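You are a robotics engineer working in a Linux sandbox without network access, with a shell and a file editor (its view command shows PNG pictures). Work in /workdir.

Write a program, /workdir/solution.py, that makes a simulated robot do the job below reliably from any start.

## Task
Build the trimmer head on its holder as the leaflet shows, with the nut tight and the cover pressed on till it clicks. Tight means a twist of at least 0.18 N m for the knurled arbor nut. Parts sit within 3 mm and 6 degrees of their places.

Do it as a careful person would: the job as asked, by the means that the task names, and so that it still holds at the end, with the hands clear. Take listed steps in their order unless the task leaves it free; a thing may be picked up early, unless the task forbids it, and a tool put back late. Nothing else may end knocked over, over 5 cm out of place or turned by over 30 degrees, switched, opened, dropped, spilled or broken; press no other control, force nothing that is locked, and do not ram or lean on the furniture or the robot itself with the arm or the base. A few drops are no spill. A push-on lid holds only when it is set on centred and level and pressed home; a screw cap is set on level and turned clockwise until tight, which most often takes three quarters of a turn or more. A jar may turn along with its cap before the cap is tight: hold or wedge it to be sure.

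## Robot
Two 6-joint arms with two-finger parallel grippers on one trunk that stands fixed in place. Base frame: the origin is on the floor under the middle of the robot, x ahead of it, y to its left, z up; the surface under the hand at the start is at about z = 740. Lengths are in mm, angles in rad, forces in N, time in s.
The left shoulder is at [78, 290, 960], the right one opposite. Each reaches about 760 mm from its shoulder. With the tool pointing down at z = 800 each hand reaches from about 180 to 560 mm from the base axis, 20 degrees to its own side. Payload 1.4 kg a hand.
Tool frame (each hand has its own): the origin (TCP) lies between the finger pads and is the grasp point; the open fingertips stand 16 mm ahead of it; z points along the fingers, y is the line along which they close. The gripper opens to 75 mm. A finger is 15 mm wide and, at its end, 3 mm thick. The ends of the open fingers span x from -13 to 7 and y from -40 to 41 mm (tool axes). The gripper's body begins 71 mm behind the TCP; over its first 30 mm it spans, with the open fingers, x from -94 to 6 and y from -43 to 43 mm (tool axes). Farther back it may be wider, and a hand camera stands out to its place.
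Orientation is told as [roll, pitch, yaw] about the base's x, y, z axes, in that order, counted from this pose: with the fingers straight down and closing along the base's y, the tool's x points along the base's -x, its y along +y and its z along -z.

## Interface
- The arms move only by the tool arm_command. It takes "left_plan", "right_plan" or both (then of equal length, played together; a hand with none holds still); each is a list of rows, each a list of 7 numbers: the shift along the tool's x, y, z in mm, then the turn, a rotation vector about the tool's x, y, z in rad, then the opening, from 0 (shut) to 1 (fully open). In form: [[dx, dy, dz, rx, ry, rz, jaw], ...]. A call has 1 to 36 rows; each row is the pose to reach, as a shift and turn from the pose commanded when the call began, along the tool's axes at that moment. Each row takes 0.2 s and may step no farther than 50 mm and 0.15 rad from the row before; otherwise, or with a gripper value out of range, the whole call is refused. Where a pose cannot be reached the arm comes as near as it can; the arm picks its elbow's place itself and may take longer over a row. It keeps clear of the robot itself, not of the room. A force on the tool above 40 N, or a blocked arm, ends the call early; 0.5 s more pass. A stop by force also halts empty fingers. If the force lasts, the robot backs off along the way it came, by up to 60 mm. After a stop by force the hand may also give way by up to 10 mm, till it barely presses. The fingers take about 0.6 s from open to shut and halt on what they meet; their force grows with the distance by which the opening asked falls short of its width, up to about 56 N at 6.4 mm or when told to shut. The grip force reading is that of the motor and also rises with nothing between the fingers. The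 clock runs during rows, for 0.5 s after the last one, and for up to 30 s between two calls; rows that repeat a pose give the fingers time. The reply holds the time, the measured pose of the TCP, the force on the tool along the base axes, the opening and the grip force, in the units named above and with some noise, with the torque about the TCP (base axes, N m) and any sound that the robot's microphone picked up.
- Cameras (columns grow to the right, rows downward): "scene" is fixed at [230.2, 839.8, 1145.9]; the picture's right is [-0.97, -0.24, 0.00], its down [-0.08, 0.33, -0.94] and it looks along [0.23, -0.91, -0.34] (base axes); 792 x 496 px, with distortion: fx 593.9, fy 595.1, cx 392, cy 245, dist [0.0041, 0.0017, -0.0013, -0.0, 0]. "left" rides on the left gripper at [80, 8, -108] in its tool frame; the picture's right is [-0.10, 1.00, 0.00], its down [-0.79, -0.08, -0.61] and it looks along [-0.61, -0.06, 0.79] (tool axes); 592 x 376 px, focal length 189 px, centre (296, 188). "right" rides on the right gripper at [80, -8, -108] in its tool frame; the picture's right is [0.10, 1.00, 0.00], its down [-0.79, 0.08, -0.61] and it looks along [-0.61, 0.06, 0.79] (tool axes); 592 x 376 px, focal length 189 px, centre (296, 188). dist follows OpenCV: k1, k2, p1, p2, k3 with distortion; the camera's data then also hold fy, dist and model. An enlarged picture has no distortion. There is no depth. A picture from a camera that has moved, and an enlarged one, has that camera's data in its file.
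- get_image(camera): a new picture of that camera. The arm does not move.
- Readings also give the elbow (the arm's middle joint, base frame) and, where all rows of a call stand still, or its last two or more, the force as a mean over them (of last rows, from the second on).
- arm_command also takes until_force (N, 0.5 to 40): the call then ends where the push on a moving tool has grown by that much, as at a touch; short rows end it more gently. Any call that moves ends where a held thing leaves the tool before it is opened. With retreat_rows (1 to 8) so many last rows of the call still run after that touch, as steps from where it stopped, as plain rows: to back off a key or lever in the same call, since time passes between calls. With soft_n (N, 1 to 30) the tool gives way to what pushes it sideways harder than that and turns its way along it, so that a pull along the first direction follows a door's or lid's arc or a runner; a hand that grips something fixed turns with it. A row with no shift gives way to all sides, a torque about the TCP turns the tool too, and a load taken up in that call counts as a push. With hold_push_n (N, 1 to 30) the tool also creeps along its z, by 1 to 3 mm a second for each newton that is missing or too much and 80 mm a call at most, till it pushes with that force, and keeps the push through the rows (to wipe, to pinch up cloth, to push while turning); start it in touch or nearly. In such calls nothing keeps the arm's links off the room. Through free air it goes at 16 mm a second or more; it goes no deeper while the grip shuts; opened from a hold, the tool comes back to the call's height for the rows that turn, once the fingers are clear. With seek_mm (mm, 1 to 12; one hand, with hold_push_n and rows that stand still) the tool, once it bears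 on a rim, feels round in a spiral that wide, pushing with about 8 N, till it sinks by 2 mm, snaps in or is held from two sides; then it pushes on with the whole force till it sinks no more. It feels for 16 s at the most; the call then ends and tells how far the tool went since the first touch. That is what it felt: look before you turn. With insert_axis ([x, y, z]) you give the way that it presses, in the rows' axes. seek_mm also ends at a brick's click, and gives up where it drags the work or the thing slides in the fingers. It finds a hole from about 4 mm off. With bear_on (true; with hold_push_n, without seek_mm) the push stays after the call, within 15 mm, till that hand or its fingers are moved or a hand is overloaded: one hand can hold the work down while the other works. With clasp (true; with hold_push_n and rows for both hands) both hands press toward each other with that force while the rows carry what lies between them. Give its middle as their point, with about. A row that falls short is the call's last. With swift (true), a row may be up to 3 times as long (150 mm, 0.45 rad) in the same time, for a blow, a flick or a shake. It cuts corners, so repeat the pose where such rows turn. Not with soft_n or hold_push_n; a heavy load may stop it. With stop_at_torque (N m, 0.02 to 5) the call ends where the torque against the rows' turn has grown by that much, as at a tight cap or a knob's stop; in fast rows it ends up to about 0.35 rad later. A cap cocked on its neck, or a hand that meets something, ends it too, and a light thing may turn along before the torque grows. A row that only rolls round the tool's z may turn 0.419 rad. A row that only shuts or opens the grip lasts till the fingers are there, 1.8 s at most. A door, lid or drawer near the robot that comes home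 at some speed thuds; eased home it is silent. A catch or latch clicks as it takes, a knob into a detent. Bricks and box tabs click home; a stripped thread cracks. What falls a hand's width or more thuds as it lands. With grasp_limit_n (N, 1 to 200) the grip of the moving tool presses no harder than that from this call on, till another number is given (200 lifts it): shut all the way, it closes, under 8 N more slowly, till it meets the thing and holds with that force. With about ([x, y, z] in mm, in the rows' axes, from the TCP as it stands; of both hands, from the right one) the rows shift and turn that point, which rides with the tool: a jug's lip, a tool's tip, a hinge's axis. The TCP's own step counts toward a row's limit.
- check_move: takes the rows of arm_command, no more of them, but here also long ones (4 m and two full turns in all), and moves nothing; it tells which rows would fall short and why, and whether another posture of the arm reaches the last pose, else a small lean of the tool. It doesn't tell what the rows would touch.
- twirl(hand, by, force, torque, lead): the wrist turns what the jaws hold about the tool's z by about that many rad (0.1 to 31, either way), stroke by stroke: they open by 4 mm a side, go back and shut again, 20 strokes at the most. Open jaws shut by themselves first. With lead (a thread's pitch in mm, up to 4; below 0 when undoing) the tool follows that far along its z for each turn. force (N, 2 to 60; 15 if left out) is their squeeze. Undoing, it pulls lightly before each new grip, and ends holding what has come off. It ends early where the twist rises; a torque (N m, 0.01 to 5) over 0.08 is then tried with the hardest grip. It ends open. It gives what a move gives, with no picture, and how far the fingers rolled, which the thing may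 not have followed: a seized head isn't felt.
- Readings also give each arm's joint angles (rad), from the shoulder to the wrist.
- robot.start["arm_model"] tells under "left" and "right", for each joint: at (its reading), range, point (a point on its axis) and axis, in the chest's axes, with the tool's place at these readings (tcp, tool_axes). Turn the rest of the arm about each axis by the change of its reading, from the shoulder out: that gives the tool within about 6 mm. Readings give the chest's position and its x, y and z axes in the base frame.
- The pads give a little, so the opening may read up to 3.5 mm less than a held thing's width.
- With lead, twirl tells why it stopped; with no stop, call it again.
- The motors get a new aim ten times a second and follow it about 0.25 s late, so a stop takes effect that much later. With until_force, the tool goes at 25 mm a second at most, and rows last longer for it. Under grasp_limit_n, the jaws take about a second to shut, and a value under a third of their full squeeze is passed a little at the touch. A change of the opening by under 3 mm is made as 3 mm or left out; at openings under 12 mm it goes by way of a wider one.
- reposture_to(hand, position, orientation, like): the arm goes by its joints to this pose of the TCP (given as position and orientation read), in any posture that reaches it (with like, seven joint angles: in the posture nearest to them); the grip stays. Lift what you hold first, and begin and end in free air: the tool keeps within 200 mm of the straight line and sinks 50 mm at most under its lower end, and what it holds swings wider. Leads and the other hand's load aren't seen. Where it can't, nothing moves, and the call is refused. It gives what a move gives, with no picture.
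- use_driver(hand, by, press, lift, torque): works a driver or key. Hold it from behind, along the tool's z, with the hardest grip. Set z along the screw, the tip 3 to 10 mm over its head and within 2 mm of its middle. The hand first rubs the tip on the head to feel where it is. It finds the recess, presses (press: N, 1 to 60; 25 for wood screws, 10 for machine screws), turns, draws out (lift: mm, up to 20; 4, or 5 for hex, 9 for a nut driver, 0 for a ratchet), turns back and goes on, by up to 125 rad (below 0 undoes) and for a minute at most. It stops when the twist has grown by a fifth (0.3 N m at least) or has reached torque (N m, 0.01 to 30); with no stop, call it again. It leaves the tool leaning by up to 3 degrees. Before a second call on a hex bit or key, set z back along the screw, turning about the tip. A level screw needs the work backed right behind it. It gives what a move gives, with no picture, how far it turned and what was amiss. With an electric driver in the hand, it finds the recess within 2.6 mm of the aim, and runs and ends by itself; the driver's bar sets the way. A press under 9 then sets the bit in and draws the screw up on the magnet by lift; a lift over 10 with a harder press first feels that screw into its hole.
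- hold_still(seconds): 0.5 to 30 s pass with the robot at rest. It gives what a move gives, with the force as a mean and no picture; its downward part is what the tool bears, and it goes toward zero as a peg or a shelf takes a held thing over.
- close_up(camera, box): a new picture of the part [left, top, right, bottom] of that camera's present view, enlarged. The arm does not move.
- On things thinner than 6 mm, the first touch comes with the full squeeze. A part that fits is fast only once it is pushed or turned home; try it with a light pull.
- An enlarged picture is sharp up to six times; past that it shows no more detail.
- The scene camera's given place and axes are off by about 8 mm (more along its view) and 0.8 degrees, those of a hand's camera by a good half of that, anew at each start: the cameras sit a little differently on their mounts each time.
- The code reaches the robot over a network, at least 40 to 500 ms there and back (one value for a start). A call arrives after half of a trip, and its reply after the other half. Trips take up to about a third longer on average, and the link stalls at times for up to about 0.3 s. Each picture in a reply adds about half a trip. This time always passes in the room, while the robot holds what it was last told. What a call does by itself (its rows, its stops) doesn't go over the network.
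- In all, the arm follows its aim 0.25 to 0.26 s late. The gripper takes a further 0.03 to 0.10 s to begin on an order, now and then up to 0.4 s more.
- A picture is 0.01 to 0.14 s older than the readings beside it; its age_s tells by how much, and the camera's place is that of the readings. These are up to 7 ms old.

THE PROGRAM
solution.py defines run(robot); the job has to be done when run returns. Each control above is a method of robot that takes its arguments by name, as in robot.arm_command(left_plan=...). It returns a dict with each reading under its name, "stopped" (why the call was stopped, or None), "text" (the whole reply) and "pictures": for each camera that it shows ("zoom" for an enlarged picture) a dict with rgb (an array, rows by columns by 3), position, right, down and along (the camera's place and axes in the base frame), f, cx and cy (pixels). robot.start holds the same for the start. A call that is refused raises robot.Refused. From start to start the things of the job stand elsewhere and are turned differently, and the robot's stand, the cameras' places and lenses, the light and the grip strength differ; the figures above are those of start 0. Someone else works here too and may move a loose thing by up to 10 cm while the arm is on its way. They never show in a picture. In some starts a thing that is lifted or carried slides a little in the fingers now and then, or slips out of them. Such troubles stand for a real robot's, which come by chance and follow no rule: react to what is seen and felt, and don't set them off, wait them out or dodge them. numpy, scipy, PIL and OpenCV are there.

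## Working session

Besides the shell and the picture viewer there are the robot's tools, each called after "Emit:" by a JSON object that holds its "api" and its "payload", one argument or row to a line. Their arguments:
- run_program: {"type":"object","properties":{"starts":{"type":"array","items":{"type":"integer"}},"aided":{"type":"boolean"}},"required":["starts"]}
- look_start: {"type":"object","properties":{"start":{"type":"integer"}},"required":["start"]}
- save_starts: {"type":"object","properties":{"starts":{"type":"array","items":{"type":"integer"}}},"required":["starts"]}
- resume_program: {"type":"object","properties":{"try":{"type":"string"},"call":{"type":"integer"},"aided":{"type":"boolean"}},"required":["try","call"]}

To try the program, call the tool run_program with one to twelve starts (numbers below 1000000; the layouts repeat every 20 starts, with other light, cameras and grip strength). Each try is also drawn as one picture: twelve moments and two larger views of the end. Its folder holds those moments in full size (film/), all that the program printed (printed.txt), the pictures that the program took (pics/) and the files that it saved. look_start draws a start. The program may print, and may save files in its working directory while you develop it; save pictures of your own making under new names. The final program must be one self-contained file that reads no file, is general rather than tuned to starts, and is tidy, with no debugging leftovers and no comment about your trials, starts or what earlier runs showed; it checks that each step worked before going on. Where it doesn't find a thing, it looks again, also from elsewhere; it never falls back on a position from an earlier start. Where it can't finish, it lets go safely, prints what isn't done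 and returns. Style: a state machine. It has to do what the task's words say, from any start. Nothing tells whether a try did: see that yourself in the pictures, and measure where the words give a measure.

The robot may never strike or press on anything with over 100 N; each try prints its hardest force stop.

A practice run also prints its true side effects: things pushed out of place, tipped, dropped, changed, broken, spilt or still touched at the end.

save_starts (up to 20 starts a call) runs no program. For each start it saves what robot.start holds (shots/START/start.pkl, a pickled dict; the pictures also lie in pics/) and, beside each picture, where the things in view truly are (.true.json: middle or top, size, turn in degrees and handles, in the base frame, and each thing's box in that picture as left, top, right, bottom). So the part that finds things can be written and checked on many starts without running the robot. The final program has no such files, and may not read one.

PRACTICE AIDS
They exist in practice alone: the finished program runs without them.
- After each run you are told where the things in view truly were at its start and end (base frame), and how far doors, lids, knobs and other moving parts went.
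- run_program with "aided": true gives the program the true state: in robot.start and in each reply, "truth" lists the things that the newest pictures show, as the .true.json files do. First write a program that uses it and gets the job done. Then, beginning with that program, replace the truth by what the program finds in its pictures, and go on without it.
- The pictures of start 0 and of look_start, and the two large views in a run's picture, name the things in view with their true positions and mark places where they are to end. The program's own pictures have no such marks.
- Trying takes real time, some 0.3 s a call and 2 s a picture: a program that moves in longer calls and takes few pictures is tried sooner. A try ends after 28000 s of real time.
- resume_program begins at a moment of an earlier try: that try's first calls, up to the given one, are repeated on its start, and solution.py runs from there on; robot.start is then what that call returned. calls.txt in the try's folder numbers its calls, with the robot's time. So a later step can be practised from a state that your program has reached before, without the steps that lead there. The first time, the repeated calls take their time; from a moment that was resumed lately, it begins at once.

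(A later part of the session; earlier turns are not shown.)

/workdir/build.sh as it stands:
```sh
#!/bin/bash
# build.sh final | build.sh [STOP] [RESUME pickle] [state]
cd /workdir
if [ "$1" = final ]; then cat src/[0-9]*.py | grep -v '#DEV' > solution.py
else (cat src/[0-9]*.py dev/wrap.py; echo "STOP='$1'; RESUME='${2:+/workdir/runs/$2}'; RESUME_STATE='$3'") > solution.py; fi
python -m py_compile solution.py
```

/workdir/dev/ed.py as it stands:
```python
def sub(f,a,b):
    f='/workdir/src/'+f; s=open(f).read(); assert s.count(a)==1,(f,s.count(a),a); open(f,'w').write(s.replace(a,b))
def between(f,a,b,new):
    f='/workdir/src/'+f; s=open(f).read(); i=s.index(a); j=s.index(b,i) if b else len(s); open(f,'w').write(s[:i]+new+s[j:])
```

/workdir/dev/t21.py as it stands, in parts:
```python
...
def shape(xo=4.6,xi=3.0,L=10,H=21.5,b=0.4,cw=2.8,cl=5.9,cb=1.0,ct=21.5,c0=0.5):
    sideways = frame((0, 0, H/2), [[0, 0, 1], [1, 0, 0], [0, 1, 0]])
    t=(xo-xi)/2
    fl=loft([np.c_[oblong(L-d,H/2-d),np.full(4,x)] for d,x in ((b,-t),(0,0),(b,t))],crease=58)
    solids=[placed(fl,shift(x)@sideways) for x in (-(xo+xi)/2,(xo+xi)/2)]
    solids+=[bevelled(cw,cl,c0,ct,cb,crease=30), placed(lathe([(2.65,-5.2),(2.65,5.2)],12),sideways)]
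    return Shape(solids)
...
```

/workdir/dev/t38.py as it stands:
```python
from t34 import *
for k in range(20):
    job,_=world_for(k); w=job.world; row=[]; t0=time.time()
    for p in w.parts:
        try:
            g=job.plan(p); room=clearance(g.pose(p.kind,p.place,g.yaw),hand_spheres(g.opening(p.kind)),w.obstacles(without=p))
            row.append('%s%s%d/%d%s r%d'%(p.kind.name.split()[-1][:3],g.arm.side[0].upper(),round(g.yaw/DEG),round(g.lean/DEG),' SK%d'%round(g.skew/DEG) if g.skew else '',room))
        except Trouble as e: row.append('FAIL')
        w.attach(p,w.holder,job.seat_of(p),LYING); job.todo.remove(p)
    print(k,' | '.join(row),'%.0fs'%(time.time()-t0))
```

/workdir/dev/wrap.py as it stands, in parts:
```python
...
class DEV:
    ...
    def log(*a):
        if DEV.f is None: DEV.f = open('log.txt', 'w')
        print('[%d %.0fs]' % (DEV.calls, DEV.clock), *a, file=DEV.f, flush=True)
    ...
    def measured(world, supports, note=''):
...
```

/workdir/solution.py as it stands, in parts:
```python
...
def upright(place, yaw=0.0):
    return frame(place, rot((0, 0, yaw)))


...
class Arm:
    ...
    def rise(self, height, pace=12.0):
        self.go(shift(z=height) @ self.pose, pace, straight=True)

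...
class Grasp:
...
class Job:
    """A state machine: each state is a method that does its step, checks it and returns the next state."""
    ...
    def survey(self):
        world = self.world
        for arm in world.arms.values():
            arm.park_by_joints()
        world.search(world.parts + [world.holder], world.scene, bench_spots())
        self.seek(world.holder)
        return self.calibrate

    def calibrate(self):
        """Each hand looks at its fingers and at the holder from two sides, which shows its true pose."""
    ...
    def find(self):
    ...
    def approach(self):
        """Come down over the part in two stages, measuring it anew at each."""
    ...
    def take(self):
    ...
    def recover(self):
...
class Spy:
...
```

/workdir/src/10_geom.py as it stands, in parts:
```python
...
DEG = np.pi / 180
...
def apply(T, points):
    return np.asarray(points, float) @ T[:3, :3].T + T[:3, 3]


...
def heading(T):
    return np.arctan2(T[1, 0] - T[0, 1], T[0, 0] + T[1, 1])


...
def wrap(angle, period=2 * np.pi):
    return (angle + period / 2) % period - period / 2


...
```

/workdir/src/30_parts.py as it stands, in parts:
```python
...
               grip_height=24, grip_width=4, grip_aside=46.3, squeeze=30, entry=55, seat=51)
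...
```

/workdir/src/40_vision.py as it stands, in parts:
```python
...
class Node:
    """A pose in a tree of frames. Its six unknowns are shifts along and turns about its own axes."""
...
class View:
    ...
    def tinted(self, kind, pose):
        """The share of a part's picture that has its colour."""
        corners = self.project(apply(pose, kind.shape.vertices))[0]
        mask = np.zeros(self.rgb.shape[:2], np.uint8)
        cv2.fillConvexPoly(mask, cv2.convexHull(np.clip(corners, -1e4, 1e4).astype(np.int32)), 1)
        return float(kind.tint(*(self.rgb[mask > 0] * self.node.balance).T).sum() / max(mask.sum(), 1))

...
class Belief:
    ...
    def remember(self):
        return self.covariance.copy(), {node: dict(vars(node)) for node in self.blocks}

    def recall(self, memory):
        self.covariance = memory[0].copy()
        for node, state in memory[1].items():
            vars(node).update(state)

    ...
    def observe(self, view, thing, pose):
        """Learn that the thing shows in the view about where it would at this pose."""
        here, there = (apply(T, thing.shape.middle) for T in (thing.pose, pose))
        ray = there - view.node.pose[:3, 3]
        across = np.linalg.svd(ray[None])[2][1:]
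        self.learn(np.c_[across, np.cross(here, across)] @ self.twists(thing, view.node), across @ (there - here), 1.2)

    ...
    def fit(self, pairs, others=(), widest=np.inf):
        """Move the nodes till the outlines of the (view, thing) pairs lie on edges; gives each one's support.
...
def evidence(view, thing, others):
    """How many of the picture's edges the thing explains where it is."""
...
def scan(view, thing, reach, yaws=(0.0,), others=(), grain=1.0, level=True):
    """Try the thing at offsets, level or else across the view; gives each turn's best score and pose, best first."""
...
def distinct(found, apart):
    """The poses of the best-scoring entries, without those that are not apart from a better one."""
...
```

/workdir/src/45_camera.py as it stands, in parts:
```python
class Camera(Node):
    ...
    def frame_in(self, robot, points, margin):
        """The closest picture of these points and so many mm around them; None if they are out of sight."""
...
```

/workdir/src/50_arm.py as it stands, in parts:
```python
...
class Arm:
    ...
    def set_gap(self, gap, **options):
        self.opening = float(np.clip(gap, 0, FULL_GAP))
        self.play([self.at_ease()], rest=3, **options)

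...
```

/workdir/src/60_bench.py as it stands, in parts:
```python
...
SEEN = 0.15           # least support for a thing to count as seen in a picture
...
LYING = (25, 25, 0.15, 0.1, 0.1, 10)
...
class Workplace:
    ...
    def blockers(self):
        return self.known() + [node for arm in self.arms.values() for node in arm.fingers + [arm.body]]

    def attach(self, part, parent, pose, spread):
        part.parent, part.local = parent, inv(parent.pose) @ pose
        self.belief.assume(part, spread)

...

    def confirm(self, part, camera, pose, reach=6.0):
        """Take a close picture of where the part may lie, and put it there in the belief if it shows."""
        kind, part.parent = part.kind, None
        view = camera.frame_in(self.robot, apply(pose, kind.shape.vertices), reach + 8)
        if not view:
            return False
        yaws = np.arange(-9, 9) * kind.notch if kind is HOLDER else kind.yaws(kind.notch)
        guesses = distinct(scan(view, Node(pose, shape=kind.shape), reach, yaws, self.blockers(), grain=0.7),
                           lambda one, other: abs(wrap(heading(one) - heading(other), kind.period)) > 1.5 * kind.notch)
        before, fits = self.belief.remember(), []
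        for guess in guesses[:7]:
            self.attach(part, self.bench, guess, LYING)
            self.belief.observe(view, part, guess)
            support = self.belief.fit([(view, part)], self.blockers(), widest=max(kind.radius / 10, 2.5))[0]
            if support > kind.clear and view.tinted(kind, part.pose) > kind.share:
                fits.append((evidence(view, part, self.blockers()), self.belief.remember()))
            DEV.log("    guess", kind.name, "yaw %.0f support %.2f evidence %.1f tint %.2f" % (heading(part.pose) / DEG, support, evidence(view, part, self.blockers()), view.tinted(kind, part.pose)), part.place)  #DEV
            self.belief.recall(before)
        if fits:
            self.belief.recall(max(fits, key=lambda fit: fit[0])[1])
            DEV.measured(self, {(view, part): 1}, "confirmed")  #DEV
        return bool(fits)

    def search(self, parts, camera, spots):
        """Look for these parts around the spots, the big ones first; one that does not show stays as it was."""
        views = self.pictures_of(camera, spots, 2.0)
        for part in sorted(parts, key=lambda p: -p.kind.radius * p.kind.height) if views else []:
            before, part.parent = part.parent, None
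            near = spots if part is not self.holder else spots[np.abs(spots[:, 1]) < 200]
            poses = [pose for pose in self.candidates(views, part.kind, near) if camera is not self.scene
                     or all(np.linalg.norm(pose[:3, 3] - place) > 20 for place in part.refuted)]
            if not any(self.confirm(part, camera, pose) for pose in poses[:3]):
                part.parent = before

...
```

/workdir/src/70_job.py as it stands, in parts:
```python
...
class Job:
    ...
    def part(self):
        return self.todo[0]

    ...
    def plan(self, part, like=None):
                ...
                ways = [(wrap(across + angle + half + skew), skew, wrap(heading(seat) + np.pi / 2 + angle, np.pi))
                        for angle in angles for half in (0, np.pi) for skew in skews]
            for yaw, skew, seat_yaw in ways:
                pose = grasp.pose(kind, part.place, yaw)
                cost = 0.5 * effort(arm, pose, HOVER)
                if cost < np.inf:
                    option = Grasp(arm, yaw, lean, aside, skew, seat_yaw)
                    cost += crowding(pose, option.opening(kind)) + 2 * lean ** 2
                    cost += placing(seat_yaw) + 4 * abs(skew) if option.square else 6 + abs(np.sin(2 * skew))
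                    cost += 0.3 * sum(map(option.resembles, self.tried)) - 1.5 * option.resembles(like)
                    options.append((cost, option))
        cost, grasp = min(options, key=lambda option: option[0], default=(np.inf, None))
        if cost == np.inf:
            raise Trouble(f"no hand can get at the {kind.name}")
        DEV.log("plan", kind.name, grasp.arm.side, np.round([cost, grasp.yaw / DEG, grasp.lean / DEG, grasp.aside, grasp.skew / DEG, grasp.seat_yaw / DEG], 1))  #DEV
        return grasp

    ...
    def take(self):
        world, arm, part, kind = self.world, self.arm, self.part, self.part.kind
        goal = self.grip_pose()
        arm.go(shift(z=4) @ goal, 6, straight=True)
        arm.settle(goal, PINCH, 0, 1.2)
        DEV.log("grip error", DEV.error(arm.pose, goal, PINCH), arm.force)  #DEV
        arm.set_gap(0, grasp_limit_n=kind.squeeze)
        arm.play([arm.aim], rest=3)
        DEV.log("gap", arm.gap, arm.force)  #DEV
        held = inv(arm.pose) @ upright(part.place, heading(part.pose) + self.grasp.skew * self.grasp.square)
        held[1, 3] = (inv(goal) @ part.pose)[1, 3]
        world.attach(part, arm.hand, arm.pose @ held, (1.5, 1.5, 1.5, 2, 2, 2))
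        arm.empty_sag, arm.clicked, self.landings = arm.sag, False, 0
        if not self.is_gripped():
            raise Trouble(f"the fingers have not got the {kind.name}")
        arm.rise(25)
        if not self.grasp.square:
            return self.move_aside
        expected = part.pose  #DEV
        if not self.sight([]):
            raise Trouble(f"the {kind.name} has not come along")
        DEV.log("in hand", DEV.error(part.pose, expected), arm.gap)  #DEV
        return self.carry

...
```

```bash
cd /workdir && cat > /tmp/e10.py <<'EOF'
from ed import *
between('60_bench.py','    def confirm(self','    def search(self','''    def fit_around(self, part, view, pose, reach, grain):
        """Put the part in the belief where, near this pose, it best explains the view; gives its support there."""
        kind, part.parent = part.kind, None
        yaws = np.arange(-9, 9) * kind.notch if kind is HOLDER else kind.yaws(kind.notch)
        guesses = distinct(scan(view, Node(pose, shape=kind.shape), reach, yaws, self.blockers(), grain),
                           lambda one, other: abs(wrap(heading(one) - heading(other), kind.period)) > 1.5 * kind.notch)
        before, fits = self.belief.remember(), []
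        for guess in guesses[:6]:
            self.belief.recall(before)
            self.attach(part, self.bench, guess, LYING)
            self.belief.observe(view, part, guess)
            support = self.belief.fit([(view, part)], self.blockers(), widest=max(kind.radius / 10, 2.5))[0]
            fits.append((support > kind.clear, evidence(view, part, self.blockers()), support, self.belief.remember()))
            DEV.log("    guess", kind.name, "yaw %.0f support %.2f evidence %.1f tint %.2f" % (heading(part.pose) / DEG, support, fits[-1][1], view.tinted(kind, part.pose)), part.place)  #DEV
        *_, support, best = max(fits, key=lambda fit: fit[:2])
        self.belief.recall(best)
        return support

    def confirm(self, part, camera, pose, reach=6.0):
        """Take a close picture of where the part may lie, and put it there in the belief if it shows."""
        kind, part.parent = part.kind, None
        view = camera.frame_in(self.robot, apply(pose, kind.shape.vertices), reach + 8)
        if not view:
            return False
        before = self.belief.remember()
        support = self.fit_around(part, view, pose, reach, np.clip(reach * kind.radius / 500, 0.7, 1.4))
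        if kind is HOUSING and support > SEEN:
            support = self.fit_around(part, view, part.pose, 1.4, 0.7)
        if support > kind.clear and view.tinted(kind, part.pose) > kind.share:
            DEV.measured(self, {(view, part): 1}, "confirmed")  #DEV
            return True
        self.belief.recall(before)
        return False

''')
F='70_job.py'
sub(F,'6 + abs(np.sin(2 * skew))','6 + 3 * abs(np.sin(2 * skew))')
sub(F,'arm.set_gap(0, grasp_limit_n=kind.squeeze)','arm.set_gap(0, grasp_limit_n=kind.squeeze if self.grasp.square else 5)')
EOF
PYTHONPATH=dev python /tmp/e10.py; cd dev; (python t40.py housing '031' | cut -c1-150 > /tmp/a.txt &  python t38.py | grep SK > /tmp/b.txt; wait; cat /tmp/a.txt; echo; cat /tmp/b.txt); grep -v "guess\|candid" ../runs/031_start74/log.txt | sed -n '/== find:eyelet/,/== carry:eyelet/p' | cut -c1-130 | grep "plan\|==\|gap"
```

```text
43 True err   -0 | 0:50/173 0:51/175 0:50/173 7:39/139 -3:44/143 14:33/117 0:51/175 0:51/173 0:51/175 8:36/134 -2:44/144 -16:36/116 1.7s
48 True err   -1 | -6:43/143 -1:52/187 -1:52/187 12:35/124 -1:46/178 -7:39/125 -1:52/189 -2:52/189 -1:52/189 12:35/126 -6:43/145 -10:39/131 1.6s
55 True err   -0 | 0:45/164 -6:38/124 0:45/164 11:30/100 -7:37/117 24:26/88 0:45/166 0:45/165 -4:38/130 -7:37/119 13:31/104 -9:36/113 1.6s
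56 True err   -1 | -1:52/181 -1:52/181 -1:52/181 13:35/123 -2:45/154 5:40/146 -1:52/181 -1:52/181 -1:52/181 -7:40/133 12:34/123 -25:34/111 1.7s
57 True err   -1 | -1:53/194 -1:53/195 -1:53/194 -7:43/139 12:36/127 -8:39/130 -1:53/196 -1:53/195 -1:53/196 12:36/127 -10:38/128 -7:43/138 1.7s
58 False err   -0 | -71:03/-12 41:05/-4 -69:03/-10 -46:03/-7 -88:03/-8 55:05/-4 1.0s
59 True err    0 | 0:53/188 0:53/190 0:53/188 14:36/127 7:40/145 -5:42/141 0:54/190 0:54/190 0:53/188 2:42/156 -5:42/142 -23:34/113 1.7s
60 True err    0 | 0:52/190 0:52/191 -7:43/139 0:52/189 9:35/124 14:33/116 0:53/192 0:53/192 0:52/188 14:34/121 -10:38/122 -7:42/135 1.7s
74 True err   -0 | 0:50/176 -4:43/140 6:39/138 -8:39/124 0:50/176 15:34/116 0:50/176 0:50/176 0:50/177 12:33/116 -9:39/125 47:28/96 1.7s
75 True err    0 | 0:36/131 -11:28/86 0:36/131 12:24/81 -14:28/87 -52:24/71 0:36/133 -10:29/94 -14:29/87 0:36/133 14:25/82 -14:28/88 1.7s

0 cupL-30/28 r43 | houL-8/28 r80 | nutL-54/34 r39 | eyeL22/40 r50 | eyeL-2/40 SK-18 r20 | sprR0/31 r27 | spoR0/34 r97 | covR0/34 r100 2s
14 cupR36/31 r21 | houL-56/28 r78 | nutL-42/31 r45 | eyeL-54/31 SK-90 r15 | eyeL-21/28 r43 | sprR36/31 r43 | spoR0/34 r100 | covR0/34 r100 2s
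15 cupL-18/28 r26 | houL-7/28 r100 | nutR24/31 r26 | eyeL-28/34 SK-42 r7 | eyeL-34/37 r15 | sprL-48/31 r51 | spoR6/34 r79 | covR0/34 r100 2s
[287 595s] == find:eyelet
[287 595s] == approach:eyelet
[287 595s] plan line eyelet left [  2.5 -22.   40.    0.    0.    0.2]
[293 602s] plan line eyelet left [  0.9 -22.3  40.    0.    0.    0.2]
[296 606s] == take:eyelet
[301 619s] gap 9.0 [ 0.25 -0.18  0.13]
[304 621s] == carry:eyelet
[327 654s] == find:eyelet
[343 683s] == approach:eyelet
[343 683s] plan line eyelet left [  4.9  17.8  31.    0.  -18.    2.1]
[348 695s] plan line eyelet left [  2.8  18.4  31.    0.  -18.    2.1]
[351 698s] == take:eyelet
[356 713s] gap 9.0 [-0.25  0.28 -0.18]
[359 715s] == carry:eyelet
```

```bash
cd /workdir && cat > dev/exp1.py <<'EOF'

def run(robot):
    spy = Spy(robot); job = Job(spy); w = job.world
    job.survey(); job.calibrate()
    eye = w.parts[3]; job.todo = [eye]
    job.seat_of = lambda part: upright((550, 45, 807), np.pi / 2)
    def plan(part, like=None):
        arm = w.arms['left']; across = heading(part.pose) + np.pi / 2
        opts = [(abs(wrap(across + s, np.pi) + 0.4), s) for s in (want * DEG, -want * DEG)]
        s = min(opts)[1] if like is None else like.skew
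        return Grasp(arm, wrap(across + s + 0.4, np.pi) - 0.4, 34 * DEG, 0, s, 0)
    job.plan = plan
    for want in (42, 30, 54, 66, 78, 90, 36, 48):
        try:
            job.find(); job.approach(); h0, p0 = heading(eye.pose), eye.place
            nxt = job.take(); gap = job.arm.gap; nxt()
            h1, p1 = heading(eye.pose), eye.place
            job.arm.rise(50); ok = w.confirm(eye, job.arm.camera, eye.pose, 14)
            print('skew %d gap %.1f ok %s turned %.0f off %s' % (job.grasp.skew / DEG, gap, ok, wrap(heading(eye.pose) - h1, np.pi) / DEG, (eye.place - p1).round()))
        except Trouble as e:
            p0 = eye.place; job.recover(); job.find()
            print('skew %d' % (job.grasp.skew / DEG), str(e)[:50], 'moved', (eye.place - p0).round(), 'turned %.0f' % (wrap(heading(eye.pose) - h0, np.pi) / DEG))
EOF
./build.sh; cat dev/exp1.py >> solution.py; python -m py_compile solution.py
```

```text
(no output)
```

Emit:
{"api": "run_program", "payload": {
  "starts": [43,57,59]
}}

```text
start 43: the program ran to its end; ended at 292 s after 200 calls; force stops 0; side effects: none; picture: runs/032_start43/film.png
truly, at the start (base frame, mm): guard cup middle [376.0, 86.0, 746.0], turned -98.0 degrees; spool housing middle [492.0, 307.0, 759.0], turned -92.0 degrees; line eyelet middle [481.0, 178.0, 751.0], turned -99.0 degrees; line eyelet middle [589.0, 141.0, 751.0], turned -68.0 degrees; spool spring middle [451.0, -39.0, 752.0], turned -123.0 degrees; wound spool middle [465.0, -288.0, 771.0], turned -110.0 degrees; knurled arbor nut middle [391.0, -112.0, 751.0], turned -121.0 degrees; spool cover middle [613.0, -312.0, 750.0], turned -62.0 degrees
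truly, at the end (base frame, mm): guard cup middle [376.0, 86.0, 746.0], turned -98.0 degrees; spool housing middle [492.0, 307.0, 759.0], turned -92.0 degrees; line eyelet middle [434.0, 165.0, 751.0], turned -134.0 degrees; line eyelet middle [589.0, 141.0, 751.0], turned -68.0 degrees; spool spring middle [451.0, -39.0, 752.0], turned -123.0 degrees; wound spool middle [465.0, -288.0, 771.0], turned -110.0 degrees; knurled arbor nut middle [391.0, -112.0, 751.0], turned -121.0 degrees; spool cover middle [613.0, -312.0, 750.0], turned -62.0 degrees; leaflet middle [773.0, 47.0, 873.0], turned -100.0 degrees
skew -42 gap 9.6 ok True turned -43 off [ 1. -1.  0.]
skew 29 gap 9.1 ok True turned 30 off [ 2. -0. -0.]
skew -54 gap 21.3 ok True turned -0 off [ 1. -1. -0.]
skew -66 gap 21.4 ok True turned 5 off [-1.  1. -0.]
skew 78 gap 20.0 ok True turned -15 off [ 1. -2. -0.]
skew -90 gap 19.8 ok True turned 1 off [ 1. -0.  0.]
skew 36 gap 9.6 ok True turned 36 off [ 4.  0. -0.]
skew -48 gap 8.9 ok True turned -48 off [-7.  7.  0.]

start 57: the program ran to its end; ended at 292 s after 204 calls; force stops 0; side effects: none; picture: runs/032_start57/film.png
truly, at the start (base frame, mm): guard cup middle [458.0, 147.0, 746.0], turned -72.0 degrees; spool housing middle [503.0, 304.0, 759.0], turned -50.0 degrees; line eyelet middle [431.0, 85.0, 751.0], turned -41.0 degrees; line eyelet middle [574.0, 122.0, 751.0], turned -79.0 degrees; spool spring middle [569.0, -116.0, 752.0], turned -99.0 degrees; wound spool middle [439.0, -229.0, 771.0], turned -125.0 degrees; knurled arbor nut middle [459.0, -124.0, 751.0], turned -101.0 degrees; spool cover middle [591.0, -338.0, 750.0], turned -107.0 degrees
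truly, at the end (base frame, mm): guard cup middle [458.0, 147.0, 746.0], turned -72.0 degrees; spool housing middle [503.0, 304.0, 759.0], turned -50.0 degrees; line eyelet middle [431.0, 85.0, 751.0], turned -41.0 degrees; line eyelet middle [374.0, 210.0, 751.0], turned -114.0 degrees; spool spring middle [569.0, -116.0, 752.0], turned -99.0 degrees; wound spool middle [439.0, -229.0, 771.0], turned -125.0 degrees; knurled arbor nut middle [459.0, -124.0, 751.0], turned -101.0 degrees; spool cover middle [591.0, -338.0, 750.0], turned -107.0 degrees; leaflet middle [764.0, 72.0, 873.0], turned -83.0 degrees
skew -42 gap 9.6 ok True turned -42 off [ 7. -4.  1.]
skew 29 gap 9.1 ok True turned 30 off [ 2. -0. -0.]
skew -54 gap 21.3 ok True turned -0 off [ 1. -1. -0.]
skew -66 gap 20.8 ok True turned 11 off [-3.  3. -0.]
skew -78 gap 20.8 ok True turned 1 off [-2.  0.  0.]
skew -90 gap 19.8 ok True turned 1 off [-1.  0. -0.]
skew -36 gap 9.1 ok True turned -36 off [ 1. -1.  0.]
skew 48 gap 20.8 ok True turned 1 off [ 3.  1. -0.]

start 59: the program ran to its end; ended at 346 s after 208 calls; force stops 0; side effects: none; picture: runs/032_start59/film.png
truly, at the start (base frame, mm): guard cup middle [396.0, 69.0, 746.0], turned -97.0 degrees; spool housing middle [390.0, 273.0, 759.0], turned -64.0 degrees; line eyelet middle [499.0, 136.0, 751.0], turned -57.0 degrees; line eyelet middle [428.0, 15.0, 751.0], turned -94.0 degrees; spool spring middle [613.0, -156.0, 752.0], turned -118.0 degrees; wound spool middle [411.0, -254.0, 771.0], turned -97.0 degrees; knurled arbor nut middle [365.0, -112.0, 751.0], turned -67.0 degrees; spool cover middle [552.0, -278.0, 750.0], turned -108.0 degrees
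truly, at the end (base frame, mm): guard cup middle [396.0, 69.0, 746.0], turned -97.0 degrees; spool housing middle [390.0, 273.0, 759.0], turned -64.0 degrees; line eyelet middle [499.0, 136.0, 751.0], turned -57.0 degrees; line eyelet middle [493.0, 215.0, 751.0], turned -81.0 degrees; spool spring middle [613.0, -156.0, 752.0], turned -118.0 degrees; wound spool middle [411.0, -254.0, 771.0], turned -97.0 degrees; knurled arbor nut middle [365.0, -112.0, 751.0], turned -67.0 degrees; spool cover middle [552.0, -278.0, 750.0], turned -108.0 degrees; leaflet middle [789.0, -62.0, 873.0], turned -82.0 degrees
skew -42 gap 9.5 ok True turned -41 off [  9. -10.  -0.]
skew 29 gap 9.2 ok True turned 30 off [ 3. -2. -0.]
skew -54 gap 21.6 ok True turned -0 off [0. 0. 0.]
skew -66 gap 21.7 ok True turned 2 off [-0. -0. -0.]
skew 78 gap 19.9 ok True turned -13 off [1. 1. 0.]
skew -90 gap 19.7 ok True turned 1 off [ 1. -1. -0.]
skew 36 gap 9.5 ok True turned 36 off [ 7.  1. -0.]
skew -48 gap 20.9 ok True turned -0 off [ 1. -2. -0.]
```

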